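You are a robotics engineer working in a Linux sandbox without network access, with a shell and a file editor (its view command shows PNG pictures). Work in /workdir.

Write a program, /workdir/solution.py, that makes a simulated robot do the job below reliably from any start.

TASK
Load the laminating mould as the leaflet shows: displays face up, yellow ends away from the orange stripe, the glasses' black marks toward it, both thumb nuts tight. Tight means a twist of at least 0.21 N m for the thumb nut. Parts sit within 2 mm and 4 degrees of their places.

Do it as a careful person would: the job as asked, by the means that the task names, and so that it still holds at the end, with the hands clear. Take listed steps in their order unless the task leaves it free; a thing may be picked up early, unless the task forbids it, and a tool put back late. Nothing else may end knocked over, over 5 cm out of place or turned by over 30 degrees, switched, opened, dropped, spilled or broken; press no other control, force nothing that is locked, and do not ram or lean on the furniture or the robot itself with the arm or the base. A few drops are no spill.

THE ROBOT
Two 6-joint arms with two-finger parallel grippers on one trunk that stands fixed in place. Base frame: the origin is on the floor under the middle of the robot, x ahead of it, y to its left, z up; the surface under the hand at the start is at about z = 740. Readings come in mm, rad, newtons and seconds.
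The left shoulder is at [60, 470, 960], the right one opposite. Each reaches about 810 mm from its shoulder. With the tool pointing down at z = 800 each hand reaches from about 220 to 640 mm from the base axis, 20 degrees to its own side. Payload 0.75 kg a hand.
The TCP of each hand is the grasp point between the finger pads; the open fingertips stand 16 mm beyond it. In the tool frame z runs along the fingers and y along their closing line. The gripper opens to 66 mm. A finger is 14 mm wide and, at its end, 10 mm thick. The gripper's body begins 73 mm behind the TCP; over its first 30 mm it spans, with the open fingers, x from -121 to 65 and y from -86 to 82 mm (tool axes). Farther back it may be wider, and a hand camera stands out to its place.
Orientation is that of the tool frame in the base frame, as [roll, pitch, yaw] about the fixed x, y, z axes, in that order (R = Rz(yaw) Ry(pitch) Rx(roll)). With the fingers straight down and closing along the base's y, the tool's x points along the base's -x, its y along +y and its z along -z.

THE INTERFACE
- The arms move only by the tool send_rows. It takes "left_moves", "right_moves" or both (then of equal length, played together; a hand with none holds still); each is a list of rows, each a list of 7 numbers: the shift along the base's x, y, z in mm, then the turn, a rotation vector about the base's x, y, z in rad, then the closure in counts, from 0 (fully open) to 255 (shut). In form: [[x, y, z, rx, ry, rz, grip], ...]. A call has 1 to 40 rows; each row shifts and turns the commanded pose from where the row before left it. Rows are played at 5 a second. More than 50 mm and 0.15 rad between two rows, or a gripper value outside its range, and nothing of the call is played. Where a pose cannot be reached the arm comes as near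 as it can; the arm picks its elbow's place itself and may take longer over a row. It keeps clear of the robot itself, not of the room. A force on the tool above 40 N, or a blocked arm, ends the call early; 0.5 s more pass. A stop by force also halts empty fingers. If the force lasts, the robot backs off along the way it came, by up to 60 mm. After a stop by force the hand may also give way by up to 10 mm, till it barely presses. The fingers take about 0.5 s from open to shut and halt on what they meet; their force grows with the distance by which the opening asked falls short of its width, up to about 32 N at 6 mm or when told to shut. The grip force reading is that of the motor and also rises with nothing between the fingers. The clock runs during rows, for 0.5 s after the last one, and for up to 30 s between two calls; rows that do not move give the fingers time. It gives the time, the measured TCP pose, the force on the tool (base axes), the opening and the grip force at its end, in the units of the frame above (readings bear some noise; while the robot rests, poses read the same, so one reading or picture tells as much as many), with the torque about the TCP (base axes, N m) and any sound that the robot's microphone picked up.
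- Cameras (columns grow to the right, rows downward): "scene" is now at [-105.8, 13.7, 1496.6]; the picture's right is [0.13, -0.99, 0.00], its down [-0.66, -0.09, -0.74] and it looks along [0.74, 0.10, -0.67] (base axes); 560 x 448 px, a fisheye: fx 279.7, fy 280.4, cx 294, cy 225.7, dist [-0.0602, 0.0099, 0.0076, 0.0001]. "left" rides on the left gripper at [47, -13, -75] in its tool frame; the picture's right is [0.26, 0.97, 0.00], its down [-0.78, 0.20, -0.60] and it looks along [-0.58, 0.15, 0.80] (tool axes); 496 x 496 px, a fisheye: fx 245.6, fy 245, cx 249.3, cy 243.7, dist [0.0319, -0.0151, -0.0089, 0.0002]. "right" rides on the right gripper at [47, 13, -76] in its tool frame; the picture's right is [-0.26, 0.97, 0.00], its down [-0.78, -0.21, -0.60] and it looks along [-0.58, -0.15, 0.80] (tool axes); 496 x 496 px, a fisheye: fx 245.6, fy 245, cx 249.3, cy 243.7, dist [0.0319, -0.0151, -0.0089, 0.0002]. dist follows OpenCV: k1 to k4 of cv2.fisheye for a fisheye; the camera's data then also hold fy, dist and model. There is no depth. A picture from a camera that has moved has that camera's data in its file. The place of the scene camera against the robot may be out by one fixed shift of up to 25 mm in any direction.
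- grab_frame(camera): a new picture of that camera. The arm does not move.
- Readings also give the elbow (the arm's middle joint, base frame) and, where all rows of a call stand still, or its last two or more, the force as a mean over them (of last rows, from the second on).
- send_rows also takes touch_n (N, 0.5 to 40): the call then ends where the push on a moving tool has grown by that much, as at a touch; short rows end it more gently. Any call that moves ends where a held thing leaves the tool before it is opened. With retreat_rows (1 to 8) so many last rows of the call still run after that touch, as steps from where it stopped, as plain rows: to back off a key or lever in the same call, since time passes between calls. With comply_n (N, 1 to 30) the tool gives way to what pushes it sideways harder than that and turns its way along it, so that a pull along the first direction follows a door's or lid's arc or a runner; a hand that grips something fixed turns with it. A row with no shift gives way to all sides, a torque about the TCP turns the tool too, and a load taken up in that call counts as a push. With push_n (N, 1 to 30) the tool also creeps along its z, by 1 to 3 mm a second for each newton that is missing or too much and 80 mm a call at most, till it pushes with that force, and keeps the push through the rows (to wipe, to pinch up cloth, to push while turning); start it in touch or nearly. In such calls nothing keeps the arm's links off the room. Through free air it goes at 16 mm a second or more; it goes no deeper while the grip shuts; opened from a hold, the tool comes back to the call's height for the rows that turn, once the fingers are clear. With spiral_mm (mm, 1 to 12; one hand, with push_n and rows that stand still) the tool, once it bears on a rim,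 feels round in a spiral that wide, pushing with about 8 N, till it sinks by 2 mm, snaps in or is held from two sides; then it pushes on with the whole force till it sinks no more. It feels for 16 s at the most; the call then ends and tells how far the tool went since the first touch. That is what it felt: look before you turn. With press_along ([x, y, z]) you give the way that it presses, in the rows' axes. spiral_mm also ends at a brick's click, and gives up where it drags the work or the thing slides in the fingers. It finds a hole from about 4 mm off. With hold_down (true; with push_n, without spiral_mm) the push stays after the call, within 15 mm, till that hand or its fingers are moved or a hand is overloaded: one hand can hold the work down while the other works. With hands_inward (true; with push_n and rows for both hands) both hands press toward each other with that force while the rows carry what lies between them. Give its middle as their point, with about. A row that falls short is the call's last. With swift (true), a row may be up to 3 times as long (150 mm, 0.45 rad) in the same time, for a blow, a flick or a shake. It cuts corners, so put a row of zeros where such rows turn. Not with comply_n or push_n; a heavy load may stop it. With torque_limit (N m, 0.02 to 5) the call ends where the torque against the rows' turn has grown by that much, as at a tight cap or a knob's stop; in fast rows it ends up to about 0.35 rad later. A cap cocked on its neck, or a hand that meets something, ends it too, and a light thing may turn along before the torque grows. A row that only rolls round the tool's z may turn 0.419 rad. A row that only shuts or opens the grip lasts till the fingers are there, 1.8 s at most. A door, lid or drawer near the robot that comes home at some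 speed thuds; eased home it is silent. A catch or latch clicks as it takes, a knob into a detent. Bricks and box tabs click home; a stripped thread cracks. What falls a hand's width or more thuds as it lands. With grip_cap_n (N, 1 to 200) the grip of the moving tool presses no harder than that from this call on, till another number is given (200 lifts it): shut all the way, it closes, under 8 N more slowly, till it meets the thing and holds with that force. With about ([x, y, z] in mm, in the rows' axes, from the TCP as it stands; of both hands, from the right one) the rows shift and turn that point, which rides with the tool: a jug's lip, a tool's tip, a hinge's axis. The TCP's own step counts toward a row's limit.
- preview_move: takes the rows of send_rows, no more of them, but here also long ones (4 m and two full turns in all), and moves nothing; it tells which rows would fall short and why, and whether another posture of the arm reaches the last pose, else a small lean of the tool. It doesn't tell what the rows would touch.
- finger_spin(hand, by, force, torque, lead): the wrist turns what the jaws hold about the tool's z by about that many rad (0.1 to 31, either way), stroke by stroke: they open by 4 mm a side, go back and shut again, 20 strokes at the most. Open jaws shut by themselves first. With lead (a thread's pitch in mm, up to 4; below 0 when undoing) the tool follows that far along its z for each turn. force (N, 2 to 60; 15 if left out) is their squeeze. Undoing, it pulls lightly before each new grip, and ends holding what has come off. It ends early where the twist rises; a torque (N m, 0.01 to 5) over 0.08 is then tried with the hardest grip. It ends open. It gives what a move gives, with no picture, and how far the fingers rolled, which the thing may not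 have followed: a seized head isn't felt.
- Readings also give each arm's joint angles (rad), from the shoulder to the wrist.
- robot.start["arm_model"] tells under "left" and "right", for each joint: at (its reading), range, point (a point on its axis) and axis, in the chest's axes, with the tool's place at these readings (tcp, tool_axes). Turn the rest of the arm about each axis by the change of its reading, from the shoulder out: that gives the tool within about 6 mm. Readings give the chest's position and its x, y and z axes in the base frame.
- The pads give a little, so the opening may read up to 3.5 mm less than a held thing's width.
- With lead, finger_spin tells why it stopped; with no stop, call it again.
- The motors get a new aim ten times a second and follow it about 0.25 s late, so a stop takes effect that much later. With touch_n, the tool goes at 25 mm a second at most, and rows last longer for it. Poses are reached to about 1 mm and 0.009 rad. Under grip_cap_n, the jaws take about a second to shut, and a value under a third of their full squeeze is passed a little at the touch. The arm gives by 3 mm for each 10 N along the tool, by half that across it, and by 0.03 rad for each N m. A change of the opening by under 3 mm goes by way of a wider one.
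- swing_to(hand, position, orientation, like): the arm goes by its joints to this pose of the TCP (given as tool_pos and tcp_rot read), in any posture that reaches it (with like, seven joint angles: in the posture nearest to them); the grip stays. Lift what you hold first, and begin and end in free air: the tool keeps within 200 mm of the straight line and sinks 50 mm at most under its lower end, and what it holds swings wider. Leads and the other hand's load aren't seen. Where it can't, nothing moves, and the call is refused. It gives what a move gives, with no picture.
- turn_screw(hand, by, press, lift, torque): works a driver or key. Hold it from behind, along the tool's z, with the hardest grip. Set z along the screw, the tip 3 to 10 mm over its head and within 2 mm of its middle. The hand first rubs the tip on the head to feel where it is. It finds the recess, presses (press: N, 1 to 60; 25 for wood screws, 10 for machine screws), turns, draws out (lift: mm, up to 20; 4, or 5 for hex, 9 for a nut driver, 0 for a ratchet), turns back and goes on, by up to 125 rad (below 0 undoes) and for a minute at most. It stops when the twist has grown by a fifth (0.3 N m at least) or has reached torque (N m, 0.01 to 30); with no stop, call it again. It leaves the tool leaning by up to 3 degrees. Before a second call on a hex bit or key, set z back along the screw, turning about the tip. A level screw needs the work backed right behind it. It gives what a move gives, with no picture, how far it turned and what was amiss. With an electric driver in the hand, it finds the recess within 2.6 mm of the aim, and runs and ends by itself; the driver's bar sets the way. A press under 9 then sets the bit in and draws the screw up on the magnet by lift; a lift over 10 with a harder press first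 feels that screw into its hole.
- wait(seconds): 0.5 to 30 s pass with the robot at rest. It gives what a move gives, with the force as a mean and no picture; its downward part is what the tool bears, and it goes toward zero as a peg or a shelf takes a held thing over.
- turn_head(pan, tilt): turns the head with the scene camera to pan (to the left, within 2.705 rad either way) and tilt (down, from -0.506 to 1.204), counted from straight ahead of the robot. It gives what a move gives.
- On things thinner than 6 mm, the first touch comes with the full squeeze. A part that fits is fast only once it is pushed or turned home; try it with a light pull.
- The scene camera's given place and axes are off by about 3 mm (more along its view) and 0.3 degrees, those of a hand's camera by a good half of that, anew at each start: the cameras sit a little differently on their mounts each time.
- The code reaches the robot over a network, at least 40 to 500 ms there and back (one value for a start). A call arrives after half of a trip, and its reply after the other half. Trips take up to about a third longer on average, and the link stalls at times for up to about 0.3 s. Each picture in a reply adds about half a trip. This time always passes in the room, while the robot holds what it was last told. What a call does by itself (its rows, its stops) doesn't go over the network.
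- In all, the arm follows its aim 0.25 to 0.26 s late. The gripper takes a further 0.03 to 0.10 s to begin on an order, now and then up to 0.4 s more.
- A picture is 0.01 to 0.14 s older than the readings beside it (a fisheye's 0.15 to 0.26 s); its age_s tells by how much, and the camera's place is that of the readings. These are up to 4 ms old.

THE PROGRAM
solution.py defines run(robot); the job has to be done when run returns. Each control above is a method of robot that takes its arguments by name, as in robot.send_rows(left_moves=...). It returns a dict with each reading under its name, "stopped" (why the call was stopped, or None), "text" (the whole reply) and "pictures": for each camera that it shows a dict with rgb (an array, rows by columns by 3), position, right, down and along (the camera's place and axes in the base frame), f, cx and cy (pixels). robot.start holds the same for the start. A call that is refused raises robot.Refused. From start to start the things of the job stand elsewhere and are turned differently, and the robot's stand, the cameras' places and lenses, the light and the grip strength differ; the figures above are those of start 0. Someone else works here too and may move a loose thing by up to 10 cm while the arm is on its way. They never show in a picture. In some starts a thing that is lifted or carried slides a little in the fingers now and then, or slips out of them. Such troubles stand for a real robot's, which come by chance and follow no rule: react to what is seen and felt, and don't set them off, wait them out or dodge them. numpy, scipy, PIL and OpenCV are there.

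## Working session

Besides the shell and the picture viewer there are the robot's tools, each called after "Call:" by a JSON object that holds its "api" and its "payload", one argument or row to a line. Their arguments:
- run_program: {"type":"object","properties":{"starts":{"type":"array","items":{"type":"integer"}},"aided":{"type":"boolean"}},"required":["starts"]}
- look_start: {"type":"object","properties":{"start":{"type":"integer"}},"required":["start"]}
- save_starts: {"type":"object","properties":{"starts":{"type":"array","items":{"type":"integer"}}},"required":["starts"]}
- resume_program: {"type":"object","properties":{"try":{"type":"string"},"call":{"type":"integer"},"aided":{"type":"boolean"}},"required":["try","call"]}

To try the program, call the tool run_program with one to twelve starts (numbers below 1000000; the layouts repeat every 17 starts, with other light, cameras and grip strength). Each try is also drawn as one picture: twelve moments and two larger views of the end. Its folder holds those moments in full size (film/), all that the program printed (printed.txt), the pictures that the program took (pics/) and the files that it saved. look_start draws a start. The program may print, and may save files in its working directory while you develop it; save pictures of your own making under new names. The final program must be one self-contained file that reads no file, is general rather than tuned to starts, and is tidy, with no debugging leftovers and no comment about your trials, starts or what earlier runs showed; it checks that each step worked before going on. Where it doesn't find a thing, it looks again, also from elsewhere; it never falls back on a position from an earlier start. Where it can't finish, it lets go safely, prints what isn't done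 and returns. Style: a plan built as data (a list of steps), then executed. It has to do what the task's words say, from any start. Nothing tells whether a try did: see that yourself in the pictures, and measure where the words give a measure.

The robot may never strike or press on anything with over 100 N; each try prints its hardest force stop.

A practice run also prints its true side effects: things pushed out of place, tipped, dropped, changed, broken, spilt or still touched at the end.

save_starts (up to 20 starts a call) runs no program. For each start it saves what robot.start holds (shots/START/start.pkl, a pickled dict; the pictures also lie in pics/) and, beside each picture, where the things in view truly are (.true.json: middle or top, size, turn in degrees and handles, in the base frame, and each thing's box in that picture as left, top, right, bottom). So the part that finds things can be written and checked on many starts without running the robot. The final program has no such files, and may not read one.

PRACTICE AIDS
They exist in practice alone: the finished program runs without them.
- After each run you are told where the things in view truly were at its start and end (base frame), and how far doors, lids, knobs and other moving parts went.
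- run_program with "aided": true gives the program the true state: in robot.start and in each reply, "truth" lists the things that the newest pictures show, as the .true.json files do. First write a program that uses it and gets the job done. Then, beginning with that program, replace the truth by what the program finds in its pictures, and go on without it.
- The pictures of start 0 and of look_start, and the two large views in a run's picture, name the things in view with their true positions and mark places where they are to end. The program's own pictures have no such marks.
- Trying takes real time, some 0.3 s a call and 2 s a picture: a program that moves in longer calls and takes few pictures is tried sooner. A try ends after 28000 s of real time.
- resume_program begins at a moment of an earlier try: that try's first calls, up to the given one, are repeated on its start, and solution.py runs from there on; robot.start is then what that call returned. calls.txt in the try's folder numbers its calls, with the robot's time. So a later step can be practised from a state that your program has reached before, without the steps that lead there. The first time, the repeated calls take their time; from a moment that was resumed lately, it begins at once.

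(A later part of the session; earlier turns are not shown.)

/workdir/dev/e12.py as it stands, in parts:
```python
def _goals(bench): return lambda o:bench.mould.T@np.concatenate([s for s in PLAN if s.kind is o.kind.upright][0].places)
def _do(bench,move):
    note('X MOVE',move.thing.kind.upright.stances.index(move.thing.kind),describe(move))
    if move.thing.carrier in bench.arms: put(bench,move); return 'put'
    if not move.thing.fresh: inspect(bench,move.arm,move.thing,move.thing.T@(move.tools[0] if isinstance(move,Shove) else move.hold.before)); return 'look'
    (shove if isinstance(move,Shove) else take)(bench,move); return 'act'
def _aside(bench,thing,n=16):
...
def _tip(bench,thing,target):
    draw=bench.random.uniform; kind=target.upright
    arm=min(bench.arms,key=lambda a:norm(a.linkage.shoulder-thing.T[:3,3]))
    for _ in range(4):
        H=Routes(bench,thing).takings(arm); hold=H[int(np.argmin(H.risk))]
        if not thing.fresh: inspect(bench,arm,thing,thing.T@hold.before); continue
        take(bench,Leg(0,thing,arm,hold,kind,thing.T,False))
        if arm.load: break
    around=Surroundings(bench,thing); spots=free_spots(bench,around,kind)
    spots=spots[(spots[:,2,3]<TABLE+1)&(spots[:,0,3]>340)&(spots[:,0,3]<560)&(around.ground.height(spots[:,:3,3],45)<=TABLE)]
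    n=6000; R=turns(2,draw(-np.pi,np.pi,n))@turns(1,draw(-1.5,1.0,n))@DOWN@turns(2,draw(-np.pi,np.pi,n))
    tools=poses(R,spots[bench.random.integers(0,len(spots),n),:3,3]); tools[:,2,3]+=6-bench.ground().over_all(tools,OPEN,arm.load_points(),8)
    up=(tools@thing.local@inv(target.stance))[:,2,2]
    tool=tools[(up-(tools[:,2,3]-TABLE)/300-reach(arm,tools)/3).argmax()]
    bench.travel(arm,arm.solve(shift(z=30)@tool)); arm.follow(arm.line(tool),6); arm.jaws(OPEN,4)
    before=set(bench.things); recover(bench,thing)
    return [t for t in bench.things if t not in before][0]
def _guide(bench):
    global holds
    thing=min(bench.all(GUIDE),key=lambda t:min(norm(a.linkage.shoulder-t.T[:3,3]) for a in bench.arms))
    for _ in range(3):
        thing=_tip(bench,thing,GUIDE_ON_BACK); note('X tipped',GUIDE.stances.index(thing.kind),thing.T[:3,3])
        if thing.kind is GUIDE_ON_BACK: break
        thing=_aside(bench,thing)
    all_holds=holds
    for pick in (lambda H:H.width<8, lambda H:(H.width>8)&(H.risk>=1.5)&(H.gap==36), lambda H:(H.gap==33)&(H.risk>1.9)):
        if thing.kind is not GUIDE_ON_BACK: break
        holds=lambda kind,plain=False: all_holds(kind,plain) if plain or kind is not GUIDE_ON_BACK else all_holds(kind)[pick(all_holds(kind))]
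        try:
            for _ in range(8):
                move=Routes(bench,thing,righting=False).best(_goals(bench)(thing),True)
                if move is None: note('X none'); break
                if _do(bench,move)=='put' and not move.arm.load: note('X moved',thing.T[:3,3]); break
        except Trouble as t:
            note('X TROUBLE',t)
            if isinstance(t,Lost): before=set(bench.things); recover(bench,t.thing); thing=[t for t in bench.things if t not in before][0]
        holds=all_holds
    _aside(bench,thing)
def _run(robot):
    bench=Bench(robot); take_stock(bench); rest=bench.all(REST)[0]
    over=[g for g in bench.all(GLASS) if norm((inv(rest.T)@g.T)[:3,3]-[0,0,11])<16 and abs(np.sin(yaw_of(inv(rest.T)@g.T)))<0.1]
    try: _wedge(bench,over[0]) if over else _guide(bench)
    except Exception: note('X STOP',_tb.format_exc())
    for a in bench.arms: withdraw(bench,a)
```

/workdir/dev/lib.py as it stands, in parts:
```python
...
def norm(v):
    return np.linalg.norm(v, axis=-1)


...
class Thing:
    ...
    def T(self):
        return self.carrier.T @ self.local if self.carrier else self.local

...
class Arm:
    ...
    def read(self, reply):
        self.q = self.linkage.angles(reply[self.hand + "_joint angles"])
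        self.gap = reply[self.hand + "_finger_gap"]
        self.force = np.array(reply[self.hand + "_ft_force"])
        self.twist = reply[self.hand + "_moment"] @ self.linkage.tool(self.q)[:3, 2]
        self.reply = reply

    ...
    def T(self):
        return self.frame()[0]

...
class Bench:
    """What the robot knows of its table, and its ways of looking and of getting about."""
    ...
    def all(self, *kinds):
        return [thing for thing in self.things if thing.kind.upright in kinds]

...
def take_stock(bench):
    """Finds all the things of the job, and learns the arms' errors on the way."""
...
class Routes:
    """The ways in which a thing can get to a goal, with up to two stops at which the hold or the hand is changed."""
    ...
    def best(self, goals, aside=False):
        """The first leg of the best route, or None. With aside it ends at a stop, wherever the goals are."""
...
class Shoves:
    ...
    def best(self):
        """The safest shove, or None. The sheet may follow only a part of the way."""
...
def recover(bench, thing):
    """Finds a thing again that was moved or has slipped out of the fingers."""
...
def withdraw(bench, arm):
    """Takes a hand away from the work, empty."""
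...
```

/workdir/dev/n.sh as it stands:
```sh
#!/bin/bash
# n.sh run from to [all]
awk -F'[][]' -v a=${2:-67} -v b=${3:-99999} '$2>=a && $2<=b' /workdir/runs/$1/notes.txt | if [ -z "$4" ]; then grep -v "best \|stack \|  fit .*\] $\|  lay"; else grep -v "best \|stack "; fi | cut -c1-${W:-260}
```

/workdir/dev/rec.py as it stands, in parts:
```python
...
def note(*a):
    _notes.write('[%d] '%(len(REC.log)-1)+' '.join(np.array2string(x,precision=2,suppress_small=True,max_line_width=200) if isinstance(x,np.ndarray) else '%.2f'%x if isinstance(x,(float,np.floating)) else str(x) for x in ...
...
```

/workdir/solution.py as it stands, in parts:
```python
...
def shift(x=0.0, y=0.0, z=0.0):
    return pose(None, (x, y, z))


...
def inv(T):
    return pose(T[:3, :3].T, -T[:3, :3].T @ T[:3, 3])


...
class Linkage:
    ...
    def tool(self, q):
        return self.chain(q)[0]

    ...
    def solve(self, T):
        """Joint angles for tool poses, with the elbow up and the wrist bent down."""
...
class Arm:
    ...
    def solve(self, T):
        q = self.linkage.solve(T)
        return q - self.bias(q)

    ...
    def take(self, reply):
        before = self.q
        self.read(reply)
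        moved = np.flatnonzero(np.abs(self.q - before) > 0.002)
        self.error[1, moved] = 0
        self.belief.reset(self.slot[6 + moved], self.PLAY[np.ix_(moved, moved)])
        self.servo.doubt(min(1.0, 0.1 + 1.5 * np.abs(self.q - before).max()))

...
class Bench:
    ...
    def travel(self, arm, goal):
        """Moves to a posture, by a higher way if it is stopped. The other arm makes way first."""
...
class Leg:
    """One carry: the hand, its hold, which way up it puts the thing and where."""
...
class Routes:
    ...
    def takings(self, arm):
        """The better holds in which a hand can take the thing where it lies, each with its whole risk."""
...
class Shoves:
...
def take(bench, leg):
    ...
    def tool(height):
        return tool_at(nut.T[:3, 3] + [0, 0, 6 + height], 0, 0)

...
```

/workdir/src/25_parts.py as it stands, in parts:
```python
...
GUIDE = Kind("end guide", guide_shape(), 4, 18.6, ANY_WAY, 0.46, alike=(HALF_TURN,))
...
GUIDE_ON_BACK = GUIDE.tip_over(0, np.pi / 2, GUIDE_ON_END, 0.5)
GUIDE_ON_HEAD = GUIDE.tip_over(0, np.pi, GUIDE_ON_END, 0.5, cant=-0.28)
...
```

```bash
cd /workdir/dev; export OMP_NUM_THREADS=1 OPENBLAS_NUM_THREADS=1
python - <<'E'
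s=open('e12.py').read()
a=s.index('def _guide'); b=s.index('def _run')
new='''def _guide(bench):
    global holds
    thing=min(bench.all(GUIDE),key=lambda t:min(norm(a.linkage.shoulder-t.T[:3,3]) for a in bench.arms))
    for _ in range(4):
        thing=_tip(bench,thing,GUIDE_ON_BACK if not thing.kind.tipped else GUIDE_ON_HEAD); note('X tipped',GUIDE.stances.index(thing.kind),thing.T[:3,3])
        if thing.kind is GUIDE_ON_HEAD: break
    all_holds=holds
    skewed=lambda H:np.abs(H.before[:,0,1])>0.25
    for name,pick in (('straight lean',lambda H:(H.width>8)&~skewed(H)&(np.abs(H.before[:,2,0])>0.55)),('skew lean',lambda H:(H.width>8)&(np.abs(H.before[:,0,1])>0.5)&(np.abs(H.before[:,2,0])>0.4)),('arm',lambda H:H.width<8)):
        if thing.kind is not GUIDE_ON_HEAD: break
        holds=lambda kind,plain=False: all_holds(kind,plain) if plain or kind is not GUIDE_ON_HEAD else all_holds(kind)[pick(all_holds(kind))]
        note('X TEST',name,len(holds(GUIDE_ON_HEAD).risk))
        try:
            for _ in range(8):
                move=Routes(bench,thing,righting=False).best(_goals(bench)(thing),True)
                if move is None: note('X none'); break
                if _do(bench,move)=='put' and not move.arm.load: note('X moved',thing.T[:3,3]); break
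        except Trouble as t:
            note('X TROUBLE',t)
            if isinstance(t,Lost): before=set(bench.things); recover(bench,t.thing); thing=[t for t in bench.things if t not in before][0]
        holds=all_holds
    _aside(bench,thing)
'''
s=s[:a]+new+'''def _run(robot):
    bench=Bench(robot); take_stock(bench)
    try: _guide(bench)
    except Exception: note('X STOP',_tb.format_exc())
    for a in bench.arms: withdraw(bench,a)
'''
open('e14.py','w').write(s)
E
cat build.py; grep -n "class Routes" -A95 ../src/7*.py | cut -d- -f3- | cut -c1-160 | head -130; grep -n "GUIDE_ON_HEAD" ../src/25_parts.py
```

```text
import glob,sys
parts=[open(f).read() for f in sorted(glob.glob('/workdir/src/[0-8]*.py'))]
open('/workdir/dev/lib.py','w').write(''.join(parts))
if len(sys.argv)>1:
    open('/workdir/solution.py','w').write(''.join(parts)+''.join(open(f).read() for f in sys.argv[1:]))
../src/72_routes.py:48:class Routes:
    """The ways in which a thing can get to a goal, with up to two stops at which the hold or the hand is changed."""

    def __init__(self, bench, thing, *without, righting=True):
        self.bench, self.thing, self.without = bench, thing, without
        self.kind = thing.kind.righted if righting and thing.carrier not in bench.arms else thing.kind
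        self.around = Surroundings(bench, thing, *without)
        self.plain = holds(self.kind, True)

    def spots(self):
        spots = free_spots(self.bench, self.around, self.kind)
        return np.r_[spots, spots_across(self.bench, self.around)] if self.kind in (PLATE, *SHEETS) else spots

    def at_spots(self):
        return {arm: self.setting(arm, self.spots, self.plain) for arm in self.bench.arms}

    def setting(self, arm, places, held):
        """The risk of putting the thing down, for each place and each hold."""
        gap = np.minimum(GRIPS[self.kind].release - GRIPS[self.kind].width + held.width, OPEN)
        return self.around.risk(arm, places[:, None] @ held.after, gap, held.width)

    def finishing(self, arm, goals, held):
        """The same for the goals, where the hand should be upright: for a nut it has to be."""
        lean = np.arccos(np.clip(-held.after[:, 2, 2], -1, 1))
        risk = self.setting(arm, shift(z=GRIPS[self.kind].drop) @ goals, held) + 2.5 * lean ** 2
        return np.where((lean > 0.12) & (self.kind is NUT), np.inf, risk)

    def remaining(self, goals):
        """For each spot, the risk of getting from it to a goal."""
        if self.kind.tipped:
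            then = righting_holds(self.kind)
            tools = self.spots[:, None] @ then.before
            risks = [self.around.risk(arm, tools, then.gap, then.width) + then.risk for arm in self.bench.arms]
            return STOP_RISK + np.min(risks, (0, 2))
        left = np.full(len(self.spots), np.inf)
        for _ in range(2):
            ways = []
            for arm, at in self.at_spots.items():
                onward = np.minimum(self.finishing(arm, goals, self.plain).min(0), (at + left[:, None]).min(0, initial=np.inf))
                ways.append((at + self.plain.risk + onward).min(1))
            left = STOP_RISK + np.minimum(*ways)
        return left

    def takings(self, arm):
        """The better holds in which a hand can take the thing where it lies, each with its whole risk."""
        offered = holds(self.kind) if self.kind is self.thing.kind else righting_holds(self.thing.kind)
        risk = offered.risk + self.around.risk(arm, self.thing.T @ offered.before, offered.gap, offered.width)
        risk += self.thing.misses * self.bench.random.uniform(0.5, 1.5, len(risk))
        order = np.argsort(risk)[:np.isfinite(risk).sum()]
        order = order[np.sort(np.unique(offered.after[order, :3, :3].round(3).reshape(len(order), 9), axis=0, return_index=True)[1])]
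        found = offered[order]
        found.risk = risk[order]
        return found

    def safest(self, arm, held, places, onward, final, far=1500):
        """The best pair of a hold and a place; a way as long as far counts as one unit of risk."""
        risk = held.risk + onward + norm(places[:, None, :2, 3] - self.thing.T[:2, 3]) / far
        place, hold = np.unravel_index(risk.argmin(), risk.shape)
        return Leg(risk.min(), self.thing, arm, held[hold], self.kind, places[place], final)

    def best(self, goals, aside=False):
        """The first leg of the best route, or None. With aside it ends at a stop, wherever the goals are."""
        carrier, legs, askance, hanging = self.thing.carrier, [], False, False
        if carrier in self.bench.arms:
            held = inv(self.thing.local)
            askance, hanging = norm(held[2, :3] - carrier.hold.after[2, :3]) > 0.11, held[2, 3] - carrier.hold.after[2, 3] > 7
            held[2, 3] -= min(apply(held, fingertips(carrier.gap))[:, 2].min(), 0)
            choices = {carrier: Holds([held], [held], [OPEN], [carrier.hold.width], [0.0])}
        else:
            choices = {arm: self.takings(arm) for arm in self.bench.arms}
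        choices, far = {arm: held for arm, held in choices.items() if len(held.risk)}, 40 if hanging else 1500
        for arm, held in choices.items() if not (aside or self.kind.tipped) else ():
            legs.append(self.safest(arm, held, goals, self.finishing(arm, goals, held) + 4 * askance, True, far))
        least = min((held.risk.min() for held in choices.values()), default=np.inf)
        if min((leg.risk for leg in legs), default=np.inf) > least + STOP_RISK + 0.5 and len(self.spots):
            left = np.minimum(self.remaining(goals), 50 if aside or carrier in self.bench.arms else np.inf)
            left[aside & (norm(self.spots[:, :2, 3] - self.bench.mould.T[:2, 3]) < 80)] = np.inf
            for arm, held in choices.items():
                legs.append(self.safest(arm, held, self.spots, self.setting(arm, shift(z=2) @ self.spots, held) + left[:, None], False, far))
        leg = min((leg for leg in legs if leg.risk < np.inf), key=lambda leg: leg.risk, default=None)
        if self.kind is not self.thing.kind and (leg is None or leg.hold.risk > 2.5):       # it needs more room to be righted
            return Routes(self.bench, self.thing, *self.without, righting=False).best(goals, aside) or leg
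        return leg
144:GUIDE_ON_HEAD = GUIDE.tip_over(0, np.pi, GUIDE_ON_END, 0.5, cant=-0.28)
```

```bash
cd /workdir/dev; export OMP_NUM_THREADS=1 OPENBLAS_NUM_THREADS=1
sed -n 138,152p ../src/25_parts.py
python - <<'E'
s=open('e14.py').read()
s=s.replace("_tip(bench,thing,GUIDE_ON_BACK if not thing.kind.tipped else GUIDE_ON_HEAD)","_tip(bench,thing,GUIDE_ON_HEAD)")
s=s.replace("H=Routes(bench,thing).takings(arm)","H=Routes(bench,thing,righting=False).takings(arm)")
open('e14.py','w').write(s)
E
python build.py rec.py e14.py; python -c "import ast;ast.parse(open('/workdir/solution.py').read())"
```

```text
PLATE = Kind("press plate", plate_shape(), 1, 10.0, EITHER_WAY, 0.52)
NUT = Kind("thumb nut", nut_shape(), 2, 16.0, (0, np.pi / 6), 0.42)
NUT_ON_RIM = NUT.tip_over(1, -np.pi / 2, NUT, 0.44)
NUT_ON_HEAD = NUT.tip_over(1, np.pi, NUT_ON_RIM, 0.35, NUT.turned)
GUIDE_ON_END = GUIDE.tip_over(1, -np.pi / 2, GUIDE, 0.5)
GUIDE_ON_BACK = GUIDE.tip_over(0, np.pi / 2, GUIDE_ON_END, 0.5)
GUIDE_ON_HEAD = GUIDE.tip_over(0, np.pi, GUIDE_ON_END, 0.5, cant=-0.28)
GUIDE_ON_ARMS = GUIDE.tip_over(0, -np.pi / 2, GUIDE_ON_END, 0.5)
SHEETS = (PAD, DISPLAY, GLASS)
```

Call:
{"api": "run_program", "payload": {
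  "starts": [109,110],
  "aided": true
}}

```text
start 109: the program ran to its end; ended at 375 s after 113 calls; force stops 0; side effects: none; picture: runs/036_start109/film.png
truly, at the start (base frame, mm): laminating mould middle [390.0, 7.0, 766.0], turned -91.0 degrees; end guide middle [293.0, -204.0, 751.0], turned -85.0 degrees; end guide middle [702.0, -166.0, 751.0], turned -172.0 degrees; end guide middle [474.0, -275.0, 751.0], turned 1.0 degrees; end guide middle [368.0, -305.0, 751.0], turned 111.0 degrees; silicone pad middle [568.0, 398.0, 749.0], turned 124.0 degrees; silicone pad middle [592.0, 298.0, 753.0], turned -169.0 degrees; bare display middle [667.0, 109.0, 741.0], turned 179.0 degrees; bare display middle [564.0, 9.0, 754.0], turned -21.0 degrees; cover glass middle [547.0, 283.0, 754.0], turned -134.0 degrees; cover glass middle [544.0, -39.0, 752.0], turned 0.0 degrees; press plate middle [342.0, 270.0, 759.0], turned -84.0 degrees; thumb nut middle [590.0, -235.0, 748.0], turned -46.0 degrees; thumb nut middle [528.0, -223.0, 748.0], turned -90.0 degrees; sheet rest middle [552.0, 127.0, 745.0], turned -90.0 degrees; battery cell middle [345.0, -405.0, 743.0], turned -84.0 degrees
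truly, at the end (base frame, mm): laminating mould middle [390.0, 7.0, 766.0], turned -91.0 degrees; end guide middle [293.0, -204.0, 751.0], turned -85.0 degrees; end guide middle [702.0, -166.0, 751.0], turned -172.0 degrees; end guide middle [474.0, -275.0, 751.0], turned 1.0 degrees; end guide middle [586.0, -289.0, 754.0], turned -5.0 degrees; silicone pad middle [568.0, 398.0, 749.0], turned 124.0 degrees; silicone pad middle [592.0, 298.0, 753.0], turned -169.0 degrees; bare display middle [667.0, 109.0, 741.0], turned 179.0 degrees; bare display middle [564.0, 9.0, 754.0], turned -21.0 degrees; cover glass middle [547.0, 283.0, 754.0], turned -134.0 degrees; cover glass middle [544.0, -39.0, 752.0], turned 0.0 degrees; press plate middle [342.0, 270.0, 759.0], turned -84.0 degrees; thumb nut middle [590.0, -234.0, 748.0], turned -45.0 degrees; thumb nut middle [528.0, -223.0, 748.0], turned -90.0 degrees; battery cell middle [345.0, -470.0, 743.0], turned -90.0 degrees; earpiece middle [425.0, -470.0, 743.0], turned -96.0 degrees

start 110: the program ran to its end; ended at 348 s after 107 calls; force stops 0; side effects: none; picture: runs/036_start110/film.png
truly, at the start (base frame, mm): laminating mould middle [364.0, -91.0, 766.0], turned -87.0 degrees; end guide middle [635.0, -284.0, 751.0], turned 168.0 degrees; end guide middle [408.0, -378.0, 751.0], turned -141.0 degrees; end guide middle [444.0, -287.0, 751.0], turned -87.0 degrees; end guide middle [738.0, -338.0, 751.0], turned 15.0 degrees; silicone pad middle [617.0, 314.0, 749.0], turned -95.0 degrees; silicone pad middle [590.0, 220.0, 752.0], turned 101.0 degrees; bare display middle [668.0, 122.0, 741.0], turned 12.0 degrees; bare display middle [609.0, -127.0, 749.0], turned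 117.0 degrees; cover glass middle [520.0, 172.0, 752.0], turned 121.0 degrees; cover glass middle [543.0, 57.0, 752.0], turned 93.0 degrees; press plate middle [356.0, 222.0, 759.0], turned 84.0 degrees; thumb nut middle [517.0, -276.0, 748.0], turned 90.0 degrees; thumb nut middle [378.0, -282.0, 748.0], turned 67.0 degrees; sheet rest middle [556.0, 55.0, 745.0], turned -90.0 degrees; zoom camera middle [505.0, -465.0, 744.0], turned -90.0 degrees
truly, at the end (base frame, mm): laminating mould middle [364.0, -91.0, 766.0], turned -87.0 degrees; end guide middle [635.0, -284.0, 751.0], turned 168.0 degrees; end guide middle [428.0, -395.0, 754.0], turned -97.0 degrees; end guide middle [444.0, -287.0, 751.0], turned -87.0 degrees; end guide middle [738.0, -338.0, 751.0], turned 15.0 degrees; silicone pad middle [617.0, 314.0, 749.0], turned -95.0 degrees; silicone pad middle [590.0, 220.0, 752.0], turned 101.0 degrees; bare display middle [668.0, 122.0, 741.0], turned 12.0 degrees; bare display middle [609.0, -127.0, 749.0], turned 117.0 degrees; cover glass middle [520.0, 172.0, 752.0], turned 121.0 degrees; cover glass middle [543.0, 57.0, 752.0], turned 93.0 degrees; press plate middle [356.0, 222.0, 759.0], turned 84.0 degrees; thumb nut middle [517.0, -276.0, 748.0], turned 90.0 degrees; thumb nut middle [378.0, -282.0, 748.0], turned 67.0 degrees; battery cell middle [345.0, -570.0, 743.0], turned -90.0 degrees; battery cell middle [345.0, -505.0, 743.0], turned -84.0 degrees
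```

```bash
cd /workdir/dev; cp ../cache/final_035.py ../solution.py; for r in 036_start109 036_start110; do echo == $r; W=190 ./n.sh $r 30 300 | grep "X \|ook\b.*gap\|take\|Trouble" | head -60; done
```

```text
== 036_start109
[97] X tipped 2 [ 605.6  -268.22  739.83]
[107] X STOP Traceback (most recent call last):
== 036_start110
[92] X tipped 2 [ 422.72 -391.03  739.97]
[101] X STOP Traceback (most recent call last):
```

```bash
cd /workdir/dev; grep -A14 "X STOP" ../runs/036_start109/notes.txt | cut -c1-200;  grep -A14 "X STOP" ../runs/036_start110/notes.txt | cut -c1-200 | tail -5; W=170 ./n.sh 036_start109 60 110 | tail -32
```

```text
[107] X STOP Traceback (most recent call last):
  File "solution.py", line 2833, in _run
    try: _guide(bench)
         ~~~~~~^^^^^^^
  File "solution.py", line 2813, in _guide
    thing=_tip(bench,thing,GUIDE_ON_HEAD); note('X tipped',GUIDE.stances.index(thing.kind),thing.T[:3,3])
  File "solution.py", line 2798, in _tip
    take(bench,Leg(0,thing,arm,hold,kind,thing.T,False))
    ~~~~^^^^^^^^^^^^^^^^^^^^^^^^^^^^^^^^^^^^^^^^^^^^^^^^
  File "solution.py", line 2332, in take
    watch_load(bench, arm)
    ~~~~~~~~~~^^^^^^^^^^^^
  File "solution.py", line 2280, in watch_load
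    raise Trouble(f"the {thing.kind.name} is not seen in the hand") if thing.misses < 4 else Lost(thing)
<run_path>.Trouble: the end guide is not seen in the hand
    watch_load(bench, arm)
    ~~~~~~~~~~^^^^^^^^^^^^
  File "solution.py", line 2280, in watch_load
    raise Trouble(f"the {thing.kind.name} is not seen in the hand") if thing.misses < 4 else Lost(thing)
<run_path>.Trouble: the end guide is not seen in the hand
[64]   fit mould share 0.49 sup 16 cost 0.33 [-0.88  0.   -0.42 -0.04  0.02  0.01] BAD
[72] settled 1.03
[73] down 0.00 [-0.45  0.25 -0.88  0.03 -0.06 -0.11] [-1.0, -0.6, -0.6]
[74] closed 13.00 20.60 [-0.38  0.74 -1.22  0.03 -0.06 -0.11]
[76] in hand 13.00 [-0.06  0.29 -1.27 -0.26  0.05  0.11] 3.06
[85] on top [0.33 0.26 0.46 0.38 0.45] [ 605.16 -269.24  739.99]
[91] on top [0.4  0.3  0.6  0.33 0.52] [ 605.65 -269.31  739.96]
[97] way up 0:0.25 2:0.66 3:0.22 4:0.54
[97] X tipped 2 [ 605.6  -268.22  739.83]
[103] settled 1.26
[104] down 0.00 [ 1.43 -0.95 -1.39  0.13  0.08 -0.17] [3.2, 1.5, -0.2]
[105] closed 21.20 20.90 [ 0.92 -0.64 -1.39  0.04 -0.07 -0.17]
[107]   fit end guide share 0.27 sup 227 cost 6.43 [ 1.6   0.64  2.97  0.27 -6.9   0.42] BAD
[107]   fit end guide share 0.30 sup 232 cost 3.85 [ 1.45  2.25  3.18  5.53 -6.71  1.3 ] BAD
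[107] X STOP Traceback (most recent call last):
```

```bash
cd /workdir/dev; export OMP_NUM_THREADS=1 OPENBLAS_NUM_THREADS=1
python - <<'E'
s=open('e14.py').read()
s=s.replace("H=Routes(bench,thing,righting=False).takings(arm); hold=H[int(np.argmin(H.risk))]","H=Routes(bench,thing,righting=False).takings(arm); hold=H[int(np.argmin(H.risk+(10*(H.width>8)-4*np.abs(H.before[:,2,0])*(H.before[:,2,0]*0+1)*0)*(thing.kind is GUIDE_ON_BACK)))]")
s=s.replace("take(bench,Leg(0,thing,arm,hold,kind,thing.T,False))","take(bench,Leg(0,thing,arm,hold,thing.kind,thing.T,False))")
s=s.replace("thing.local@inv(target.stance)","thing.local@thing.kind.stance@inv(target.stance)")
s=s.replace("    bench.travel(arm,arm.solve(shift(z=30)@tool))","    note('X up',((tool@thing.local@thing.kind.stance@inv(target.stance))[2,2]))\n    bench.travel(arm,arm.solve(shift(z=30)@tool))")
open('e14.py','w').write(s)
E
python build.py rec.py e14.py; python -c "import ast;ast.parse(open('/workdir/solution.py').read())"
```

```text
(no output)
```

Call:
{"api": "run_program", "payload": {
  "starts": [109,110],
  "aided": true
}}

```text
start 109: the program ran to its end; ended at 337 s after 106 calls; force stops 0; side effects: none; picture: runs/037_start109/film.png
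truly, at the start (base frame, mm): laminating mould middle [390.0, 7.0, 766.0], turned -91.0 degrees; end guide middle [293.0, -204.0, 751.0], turned -85.0 degrees; end guide middle [702.0, -166.0, 751.0], turned -172.0 degrees; end guide middle [474.0, -275.0, 751.0], turned 1.0 degrees; end guide middle [368.0, -305.0, 751.0], turned 111.0 degrees; silicone pad middle [568.0, 398.0, 749.0], turned 124.0 degrees; silicone pad middle [592.0, 298.0, 753.0], turned -169.0 degrees; bare display middle [667.0, 109.0, 741.0], turned 179.0 degrees; bare display middle [564.0, 9.0, 754.0], turned -21.0 degrees; cover glass middle [547.0, 283.0, 754.0], turned -134.0 degrees; cover glass middle [544.0, -39.0, 752.0], turned 0.0 degrees; press plate middle [342.0, 270.0, 759.0], turned -84.0 degrees; thumb nut middle [590.0, -235.0, 748.0], turned -46.0 degrees; thumb nut middle [528.0, -223.0, 748.0], turned -90.0 degrees; sheet rest middle [552.0, 127.0, 745.0], turned -90.0 degrees; battery cell middle [345.0, -405.0, 743.0], turned -84.0 degrees
truly, at the end (base frame, mm): laminating mould middle [390.0, 7.0, 766.0], turned -91.0 degrees; end guide middle [285.0, -201.0, 751.0], turned -97.0 degrees; end guide middle [702.0, -166.0, 751.0], turned -172.0 degrees; end guide middle [474.0, -275.0, 751.0], turned 1.0 degrees; end guide middle [354.0, -230.0, 752.0], turned -114.0 degrees; silicone pad middle [568.0, 398.0, 749.0], turned 124.0 degrees; silicone pad middle [592.0, 298.0, 753.0], turned -169.0 degrees; bare display middle [667.0, 109.0, 741.0], turned 179.0 degrees; bare display middle [564.0, 9.0, 754.0], turned -21.0 degrees; cover glass middle [547.0, 283.0, 754.0], turned -134.0 degrees; cover glass middle [544.0, -39.0, 752.0], turned 0.0 degrees;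 press plate middle [342.0, 270.0, 759.0], turned -84.0 degrees; thumb nut middle [590.0, -235.0, 748.0], turned -46.0 degrees; thumb nut middle [528.0, -223.0, 748.0], turned -90.0 degrees; battery cell middle [345.0, -470.0, 743.0], turned -90.0 degrees; earpiece middle [425.0, -470.0, 743.0], turned -96.0 degrees

start 110: the program ran to its end; ended at 634 s after 181 calls; force stops 0; side effects: none; picture: runs/037_start110/film.png
truly, at the start (base frame, mm): laminating mould middle [364.0, -91.0, 766.0], turned -87.0 degrees; end guide middle [635.0, -284.0, 751.0], turned 168.0 degrees; end guide middle [408.0, -378.0, 751.0], turned -141.0 degrees; end guide middle [444.0, -287.0, 751.0], turned -87.0 degrees; end guide middle [738.0, -338.0, 751.0], turned 15.0 degrees; silicone pad middle [617.0, 314.0, 749.0], turned -95.0 degrees; silicone pad middle [590.0, 220.0, 752.0], turned 101.0 degrees; bare display middle [668.0, 122.0, 741.0], turned 12.0 degrees; bare display middle [609.0, -127.0, 749.0], turned 117.0 degrees; cover glass middle [520.0, 172.0, 752.0], turned 121.0 degrees; cover glass middle [543.0, 57.0, 752.0], turned 93.0 degrees; press plate middle [356.0, 222.0, 759.0], turned 84.0 degrees; thumb nut middle [517.0, -276.0, 748.0], turned 90.0 degrees; thumb nut middle [378.0, -282.0, 748.0], turned 67.0 degrees; sheet rest middle [556.0, 55.0, 745.0], turned -90.0 degrees; zoom camera middle [505.0, -465.0, 744.0], turned -90.0 degrees
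truly, at the end (base frame, mm): laminating mould middle [364.0, -91.0, 766.0], turned -87.0 degrees; end guide middle [635.0, -284.0, 751.0], turned 168.0 degrees; end guide middle [390.0, -377.0, 752.0], turned 162.0 degrees; end guide middle [444.0, -287.0, 751.0], turned -87.0 degrees; end guide middle [738.0, -338.0, 751.0], turned 15.0 degrees; silicone pad middle [617.0, 314.0, 749.0], turned -95.0 degrees; silicone pad middle [590.0, 220.0, 752.0], turned 101.0 degrees; bare display middle [668.0, 122.0, 741.0], turned 12.0 degrees; bare display middle [609.0, -127.0, 749.0], turned 117.0 degrees; cover glass middle [520.0, 172.0, 752.0], turned 121.0 degrees; cover glass middle [543.0, 57.0, 752.0], turned 93.0 degrees; press plate middle [356.0, 222.0, 759.0], turned 84.0 degrees; thumb nut middle [517.0, -276.0, 748.0], turned 90.0 degrees; thumb nut middle [378.0, -282.0, 748.0], turned 67.0 degrees; battery cell middle [345.0, -570.0, 743.0], turned -90.0 degrees; battery cell middle [345.0, -505.0, 743.0], turned -84.0 degrees
```

```bash
cd /workdir/dev; cp ../cache/final_035.py ../solution.py; for r in 037_start109 037_start110; do echo == $r; W=150 ./n.sh $r 70 900 | grep "X \|closed\|in hand" | head -60; grep -A14 "X STOP" ../runs/$r/notes.txt | cut -c1-200 | tail -6; done
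```

```text
== 037_start109
[74] closed 13.10 20.60 [-0.89 -0.24 -1.    0.3  -0.27 -0.21]
[76] in hand 13.10 [-0.91 -0.12 -0.68 -0.13  0.14  0.1 ] 2.68
[76] X up -0.11
[92] X tipped 3 [ 354.55 -230.67  740.05]
[92] X TEST straight lean 62
[92] X MOVE 3 gui(354,-230,0.0)R 0.6/4.4 l-0.57 s16 r0.28 p-13,6,9 >(376,-254,-1)
[94] X MOVE 3 gui(354,-230,0.0)R* 0.6/4.4 l-0.57 s16 r0.28 p-13,6,9 >(383,-284,-1)
[99] closed 13.40 21.00 [ 3.21  0.65  1.64  0.02  0.22 -0.14]
[101] in hand 13.40 [-2.3   1.65  5.13 -0.04  1.17 -0.19] 0.00
[101] X none
[101] X TEST skew lean 56
[101] X none
[101] X TEST arm 12
[101] X none
[101] X no move
== 037_start110
[72] closed 13.40 19.60 [ 0.62  0.    1.27 -0.13  0.16  0.31]
[74] in hand 13.40 [ 0.92 -0.24  1.04 -1.32  0.2   0.2 ] 2.94
[74] X up -0.12
[89] X tipped 2 [ 282.76 -338.51  740.02]
[98] closed 6.90 19.40 [ 0.29 -0.52  1.61 -0.29  0.02 -0.04]
[100] in hand 6.90 [ 0.34 -0.11  2.18  2.25 -0.07 -0.17] 0.00
[100] X up 0.99
[115] X tipped 0 [ 309.94 -316.26  739.99]
[124] closed 13.10 19.60 [-1.9   1.24 -1.04  0.11 -0.11 -0.23]
[126] in hand 13.10 [-1.81 -0.27 -0.61 -1.48  1.07 -0.08] 2.90
[126] X up -0.13
[141] X tipped 2 [ 357.89 -381.87  739.99]
[149] closed 6.60 25.80 [-0.92 -0.33 -0.18  0.02  0.07 -0.11]
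[151] in hand 6.60 [-0.02  1.38  0.05  2.51  0.28  0.05] 0.00
[151] X up 0.88
[166] X tipped 3 [ 399.07 -383.91  739.9 ]
[166] X TEST straight lean 62
[166] X none
[166] X TEST skew lean 56
[166] X MOVE 3 gui(399,-383,-0.1)R 1.4/3.7 l-0.43 s37 r0.28 p1,6,8 >(547,-75,10)
[169] X MOVE 3 gui(399,-383,-0.1)R* 1.4/5.1 l-0.43 s37 r0.28 p1,6,8 >(395,-390,-1)
[174] closed 13.40 18.70 [ 0.79 -0.17  1.43 -0.02  0.04 -0.06]
[176] in hand 13.40 [-3.92  0.62  2.    0.26  0.28  0.79] 0.00
[176] X none
[176] X TEST arm 12
[176] X none
[176] X no move
```

```bash
cd /workdir/dev; cat snap.py | head -50; sed -n 1,47p ../src/72_routes.py; sed -n 60,150p ../src/80_handling.py
```

```text
"""snap.py RUN call[,call]: replays and stores the Bench as it is when that call is about to be made; load(run,call) gives it under lib."""
import pickle,sys,numpy as np,functools
from replay import *
NAMES='BOARD REST MOULD GUIDE PAD DISPLAY GLASS PLATE NUT'.split()
def full(run): return run if 'start' in run else run.replace('_','_start')
def snapshot(run,call):
    import lib
    class U(pickle.Unpickler):
        def find_class(s,m,n): return super().find_class('lib' if m=='sol' else m,n)
        def persistent_load(s,p):
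            if p[0]=='robot': return None
            k=getattr(lib,p[1]); return k if p[0]=='kind' else k.shape if p[0]=='shape' else k.tracked
    if not hasattr(lib,'note'): lib.note=lambda *a:None
    lib.D6=np.array([1,1,1,57.3,57.3,57.3])
    exec(open('rec.py').read().split('class _Rec')[0],lib.__dict__)
    return U(open(f'/workdir/cache/s_{full(run)}_{call}.pkl','rb')).load()
if __name__=='__main__':
    run=full(sys.argv[1]); calls=sorted(map(int,sys.argv[2].split(',')))
    G,R=program(run,stop=calls[-1]+1); box=[]
    init=G['Bench'].__init__
    def i2(s,r): box.append(s); init(s,r)
    G['Bench'].__init__=i2
    class P(pickle.Pickler):
        def persistent_id(s,o):
            if isinstance(o,(Replay,Tap)): return ('robot',)
            for n in NAMES:
                k=G[n]
                if o is k: return ('kind',n)
                if o is k.shape: return ('shape',n)
                if o is k.tracked: return ('tracked',n)
    if len(sys.argv)>3:
        def d2(bench,views,kinds,low=None,high=None,_d=G['discover']):
            if len(R.log)>=calls[0]:
                bench.views=views,low,high; P(open(f'/workdir/cache/s_{run}_{calls[0]}.pkl','wb')).dump(bench); print('saved views',len(R.log)); raise End()
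            return _d(bench,views,kinds,*([low,high] if low is not None else []))
        G['discover']=d2; R.stop=len(R.full)
    class Tap:
        start=R.start; Refused=R.Refused
        def __getattr__(s,name):
            def call(**kw):
                if len(R.log) in calls and len(sys.argv)<4:
                    P(open(f'/workdir/cache/s_{run}_{len(R.log)}.pkl','wb')).dump(box[0]); print('saved',len(R.log))
                return getattr(R,name)(**kw)
            return call
    try: G['run'](Tap())
    except End: pass

# ---------------------------------------------------------------- routes: which hand, which hold, and which stops on the way

STOP_RISK = 2.0


def free_spots(bench, around, kind, count=350):
    """Poses in which a thing would stand firmly and clear of others: on the table, the sheet rest or the press plate."""
    here, draw = np.r_[around.thing.T[:2, 3], yaw_of(around.thing.T)], bench.random.uniform
    places = np.r_[here + draw(-1, 1, (25, 3)) * [25, 25, 0.2], draw([*LOW, -np.pi], [*HIGH, np.pi], (6000, 3))]
    places = places[bench.top.bare(places) & (around.loose.height(places, 18) == 0)]
    yaws, places = places[:, 2], places * [1, 1, 0]
    spots, under = poses(turns(2, yaws), places), skin(kind.shape)
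    points = np.float32(under @ np.swapaxes(spots[:, :3, :3], 1, 2) + places[:, None])
    spots[:, 2, 3] = z = (around.ground.height(points, 3) - under[:, 2]).max(1)
    touching = around.ground.height(points) - under[:, 2] > z[:, None] - 0.7
    firm = np.ones(len(spots), bool)
    for way in disc(0, 0, 1, 8):
        extent = under[:, :2] @ way
        firm &= np.where(touching, extent, 0).max(1) >= min(11, 0.9 * extent[under[:, 2] == under[:, 2].min()].max())
    off_mould = Ground([bench.mould], 0).height(points, 12).max(1) == 0
    on_plate = (kind is NUT) & (np.abs(z - TABLE - 41) < 5)
    clear = bench.top.bare(points).all(1) & (around.loose.height(points, 18).max(1) == 0) & (off_mould | on_plate)
    return spots[firm & clear][:count]


def spots_across(bench, around):
    """Poses in which a sheet or the plate would lie crosswise on the mould, where both hands get at it."""
    ways = (-np.pi / 2, np.pi / 2)
    if around.thing.kind is PLATE:
        return np.array([bench.mould.T @ flat(x, 0, DECK + GUIDE.height, way) for x, way in lattice((-30, -15, 0, 15, 30), ways)])
    offered = lattice((-6, 0, 6), (-0.3, -0.15, 0, 0.15, 0.3), ways)
    return np.array([around.ground.resting(bench.mould.T @ flat(0, y, BED, skew + way), 25) for y, skew, way in offered])


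@dataclass
class Leg:
    """One carry: the hand, its hold, which way up it puts the thing and where."""
    risk: float
    thing: Thing
    arm: Arm
    hold: Holds
    kind: Kind
    to: np.ndarray
    final: bool


def stir(bench, thing):
    """Takes note that a thing is being moved, and that those it touches may move too."""
    for other in bench.neighbours(thing):
        other.fresh = False
        other.loosen(*(([3, 3, 1.5], [2, 2, 3]) if thing in other.under else ([0.7, 0.7, 0], [0, 0, 0.7])))
    bench.uncover(thing)
    thing.fresh = thing.seat_failed = False


def let_go(arm, gap, height):
    """Opens the jaws and lifts the hand clear."""
    arm.jaws(gap, 4)
    if arm.load:
        arm.load.hand_to(None)
    arm.load = None
    arm.follow(arm.line(shift(z=height) @ arm.T), 10)
    if gap < OPEN:
        arm.jaws(OPEN, 3)


def watch_load(bench, arm):
    """Makes sure that the hand still holds its load, and sees how that sits in the fingers. Gives the picture."""
    thing = arm.load
    if arm.gap < arm.hold.width / 2:
        raise Lost(thing)
    view = arm.picture()
    thing.loosen([0.7, 0.1, 0.7], [0.4 if thing.kind in SHEETS else 0.1, 1.2, 0.1])
    if not recognise(bench, view, thing, 0.38):
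        thing.misses += 1
        raise Trouble(f"the {thing.kind.name} is not seen in the hand") if thing.misses < 4 else Lost(thing)
    return view


def see_mould(bench, view):
    """Tells whether a picture shows the mould, or the plate on it, where it should be; None if too little of it is in view."""
    marks = [thing for thing in bench.all(PLATE) if thing.carrier is bench.mould] + [bench.mould]
    fits = [bench.sight(view, mark, 0.4) for mark in marks]
    if any(good for _, good in fits):
        return True
    if sum(found.length for found, _ in fits if found) < 250:
        return None
    bench.mould.loosen([3, 3, 0.05], [0.02, 0.02, 1.5])
    return any([bench.sight(view, mark, 0.48)[1] for mark in marks])


def take(bench, leg):
    arm, thing, hold, grip = leg.arm, leg.thing, leg.hold, GRIPS[leg.thing.kind]
    height = hover(bench, arm, thing, hold.before, hold.gap)
    if height is None:
        return
    tool = thing.T @ hold.before
    room = bench.ground(thing).over(tool, fingertips(hold.gap, hold.width), 1)
    if thing.kind in SHEETS:
        seated = Ground([sheet for sheet in bench.all(*SHEETS) if sheet.carrier is bench.mould], 0)
        depth = min(grip.press + np.clip(room, 0, 2.5) + min(thing.misses, 1), seated.over(tool, fingertips(hold.width - 6), 0) - 1.5)
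    else:
        depth = np.clip(room - 4, 0, 3 * abs(tool[2, 0]))       # a leaning finger holds with a corner only
    arm.follow(arm.line(shift(z=-depth) @ tool), 6, free=not grip.press)
    if not grip.press and 2 - depth < arm.T[2, 3] - tool[2, 3] < 6:       # the joints' friction has held the hand up
        arm.follow(arm.line(shift(z=-depth) @ tool), 6)
    note('down', depth, between(tool, arm.T) * D6, arm.reply[arm.hand + '_ft_force'])
    down = arm.T[2, 3] - tool[2, 3] < 6
    if down:
        arm.jaws(0, 6, grip_cap_n=grip.force)
    note('closed', arm.gap, arm.reply[arm.hand + '_grip_force'], between(tool, arm.T) * D6)
    arm.hold = hold
    if not (down and -4.5 < arm.gap - hold.width < 3.5):
        thing.loosen([4, 4, 1], [1, 1, 5])
        thing.fresh, thing.misses = False, thing.misses + 1
        let_go(arm, hold.gap, height + 10)
        if thing.shoves and thing.misses % 3 == 2 and bench.all(REST):      # a shove may have dragged the sheet rest along
            raise Lost(*bench.all(REST))
        raise Trouble(f"the fingers missed the {thing.kind.name}")
    stir(bench, thing)
    height = max(height, 4 - bench.ground(thing).over(thing.T, skin(thing.shape), 4))
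    thing.hand_to(arm)
    thing.become(leg.kind)
    thing.put(inv(hold.after), 0.1, 0.1)
    thing.loosen([2 + 10 * min(norm(between(hold.before, hold.after)[3:]), 0.4), 0.5, 2], [2.5, 3, 1.5] if thing.kind in SHEETS else [0.5, 3, 0.5])
    arm.load = thing
    arm.follow(arm.line(shift(z=height + 8) @ arm.T), 6)
    watch_load(bench, arm)
    note('in hand', arm.gap, between(inv(hold.after), thing.local) * D6, thing.ends)


def shove(bench, move):
    arm, thing = move.arm, move.thing
    height = hover(bench, arm, thing, move.tools[0], SHOVE_GAP)
    if height is None:
        return
    tools = shift(z=-5) @ thing.T @ move.tools
```

```bash
cd /workdir/dev; export OMP_NUM_THREADS=1 OPENBLAS_NUM_THREADS=1; sed -n 100,137p ../src/25_parts.py; cat replay.py | head -60; grep -n "def over\b" -A14 ../src/*.py | cut -c1-190; grep -n "def fingertips" -A8 ../src/*.py | cut -c1-190
```

```text
        def lying(R):
            return shift(*-(R @ self.shape.centre)[:2], -(self.shape.corners @ R[2]).min()) @ pose(R)

        square, canted = lying(turns(axis, angle)), lying(turns(axis, angle + cant))
        shape = self.shape.moved(canted)
        kind = Kind(self.name, shape, self.count, 0.8 * shape.corners[:, 2].max(), turned, least)
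        kind.upright, kind.righted, kind.stance, kind.cant = self, righted, square, canted @ inv(square)
        self.stances.append(kind)
        return kind

    @property
    def tipped(self):
        return self is not self.upright

    @property
    def height(self):
        return self.shape.corners[:, 2].max()

    @property
    def big(self):
        return self.shape.radius > 100

    def tracked(self):
        """The shape by which a thing is followed once it is found. A white one may be darker than what is behind it."""
        shape = copy.copy(self.shape)
        shape.cue = np.where((shape.cue == LIGHT) & (self.upright is GUIDE), ANY, shape.cue)
        return shape


SHEET, ANY_WAY, EITHER_WAY, HALF_TURN = rounded(29, 63, 6.4), (0, 2 * np.pi), (0, np.pi), flat(0, 0, 0, np.pi)
BOARD = Kind("leaflet", board_shape(), 2, 2.0, (-1.9, -1.25), 0.5)
REST = Kind("sheet rest", rest_shape(), 1, 7.0, EITHER_WAY, 0.45, alike=(shift(-RIB), shift(RIB)))
MOULD = Kind("mould", mould_shape(), 1, DECK, ANY_WAY, 0.47, swatch(range(-110, 111, 20), 81.6, DECK, RED, 20, (0, -12, 0)))
GUIDE = Kind("end guide", guide_shape(), 4, 18.6, ANY_WAY, 0.46, alike=(HALF_TURN,))
PAD = Kind("pad", pad_shape(), 2, 4.0, EITHER_WAY, 0.6)
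DISPLAY = Kind("display", display_shape(), 2, 2.0, ANY_WAY, 0.57, swatch(range(-12, 13, 4), -58.6, 2, YELLOW, 60, (0, 9, 0)), (HALF_TURN,))
GLASS = Kind("glass", glass_shape(), 2, 1.0, EITHER_WAY, 0.57, swatch(range(-4, 5, 2), 56.8, 1, DARK, 50, (14, 0, 0)), (HALF_TURN,))
"""usage: from replay import *; S=load_solution(path); S['_run'](Replay(run))"""
import pickle,glob,numpy as np
class End(BaseException): pass
class Replay:
    Refused=type('Refused',(Exception,),{})
    def __init__(s,run,stop=None,strict=True):
        s.full=pickle.load(open(f'/workdir/runs/{run}/log.pkl','rb')); s.start=s.full[0][2]; s.log=s.full[:1]; s.stop=stop or len(s.full); s.strict=strict
    def __getattr__(s,name):
        def call(**kw):
            n=len(s.log)
            if n>=s.stop: raise End()
            e=s.full[n]
            if s.strict and (e[0]!=name or set(kw)!=set(e[1])): print('diverged at',n,name,list(kw),e[0],list(e[1])); raise End()
            s.log.append(e); return e[2]
        return call
def fmt(a): return ' '.join(np.array2string(x,precision=2,suppress_small=True,max_line_width=200) if isinstance(x,np.ndarray) else '%.2f'%x if isinstance(x,float) else str(x) for x in a)
def program(run,path=None,stop=None,quiet=True):
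    src=open(path or f'/workdir/runs/{run}/solution.py').read().split('\nimport pickle as _pickle')[0]
    import types,sys
    M=types.ModuleType('sol'); sys.modules['sol']=M; G=M.__dict__; exec(compile(src,'sol','exec'),G); R=Replay(run,stop); G['REC']=R; G['describe']=lambda m:''; G['D6']=np.array([1,1,1,57.3,57.3,57.3])
    G['note']=(lambda *a:None) if quiet else (lambda *a:print('[%d]'%(len(R.log)-1),fmt(a)))
    return G,R
../src/55_ground.py:81:    def over(self, T, points, grow):
../src/55_ground.py-82-        """For each pose, how high the points that ride on it stay over the ground."""
../src/55_ground.py-83-        least = []
../src/55_ground.py-84-        for part in np.array_split(np.float32(T).reshape(-1, 4, 4), 1 + T.size * len(points) // 4_000_000):
../src/55_ground.py-85-            placed = np.float32(points) @ np.swapaxes(part[:, :3, :3], 1, 2) + part[:, None, :3, 3]
../src/55_ground.py-86-            least.append((placed[..., 2] - self.height(placed, grow)).min(-1))
../src/55_ground.py-87-        return np.concatenate(least).reshape(T.shape[:-2])[()]
../src/55_ground.py-88-
../src/55_ground.py-89-    def over_hand(self, T, gap, grow=2):
../src/55_ground.py-90-        """The same for the hand without its fingertips."""
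../src/55_ground.py-91-        return np.minimum(self.over(T, both_fingers(FINGER, gap), grow + 1), self.over(T, BODY, 12) - 4)
../src/55_ground.py-92-
../src/55_ground.py-93-    def over_all(self, T, gap, load=None, grow=12):
../src/55_ground.py-94-        points = fingertips(gap)
../src/55_ground.py-95-        if load is not None:
../src/55_ground.py:41:def fingertips(*gaps):
../src/55_ground.py-42-    return np.vstack([both_fingers(FINGERTIP, gap) for gap in gaps])
../src/55_ground.py-43-
../src/55_ground.py-44-
../src/55_ground.py-45-def near_trunk(tools):
../src/55_ground.py-46-    """Whether the hand comes so near to the robot's body that the arm may stop short."""
../src/55_ground.py-47-    return tools[..., 0, :] @ [-30, 0, -80, 1] < 262
../src/55_ground.py-48-
../src/55_ground.py-49-
```

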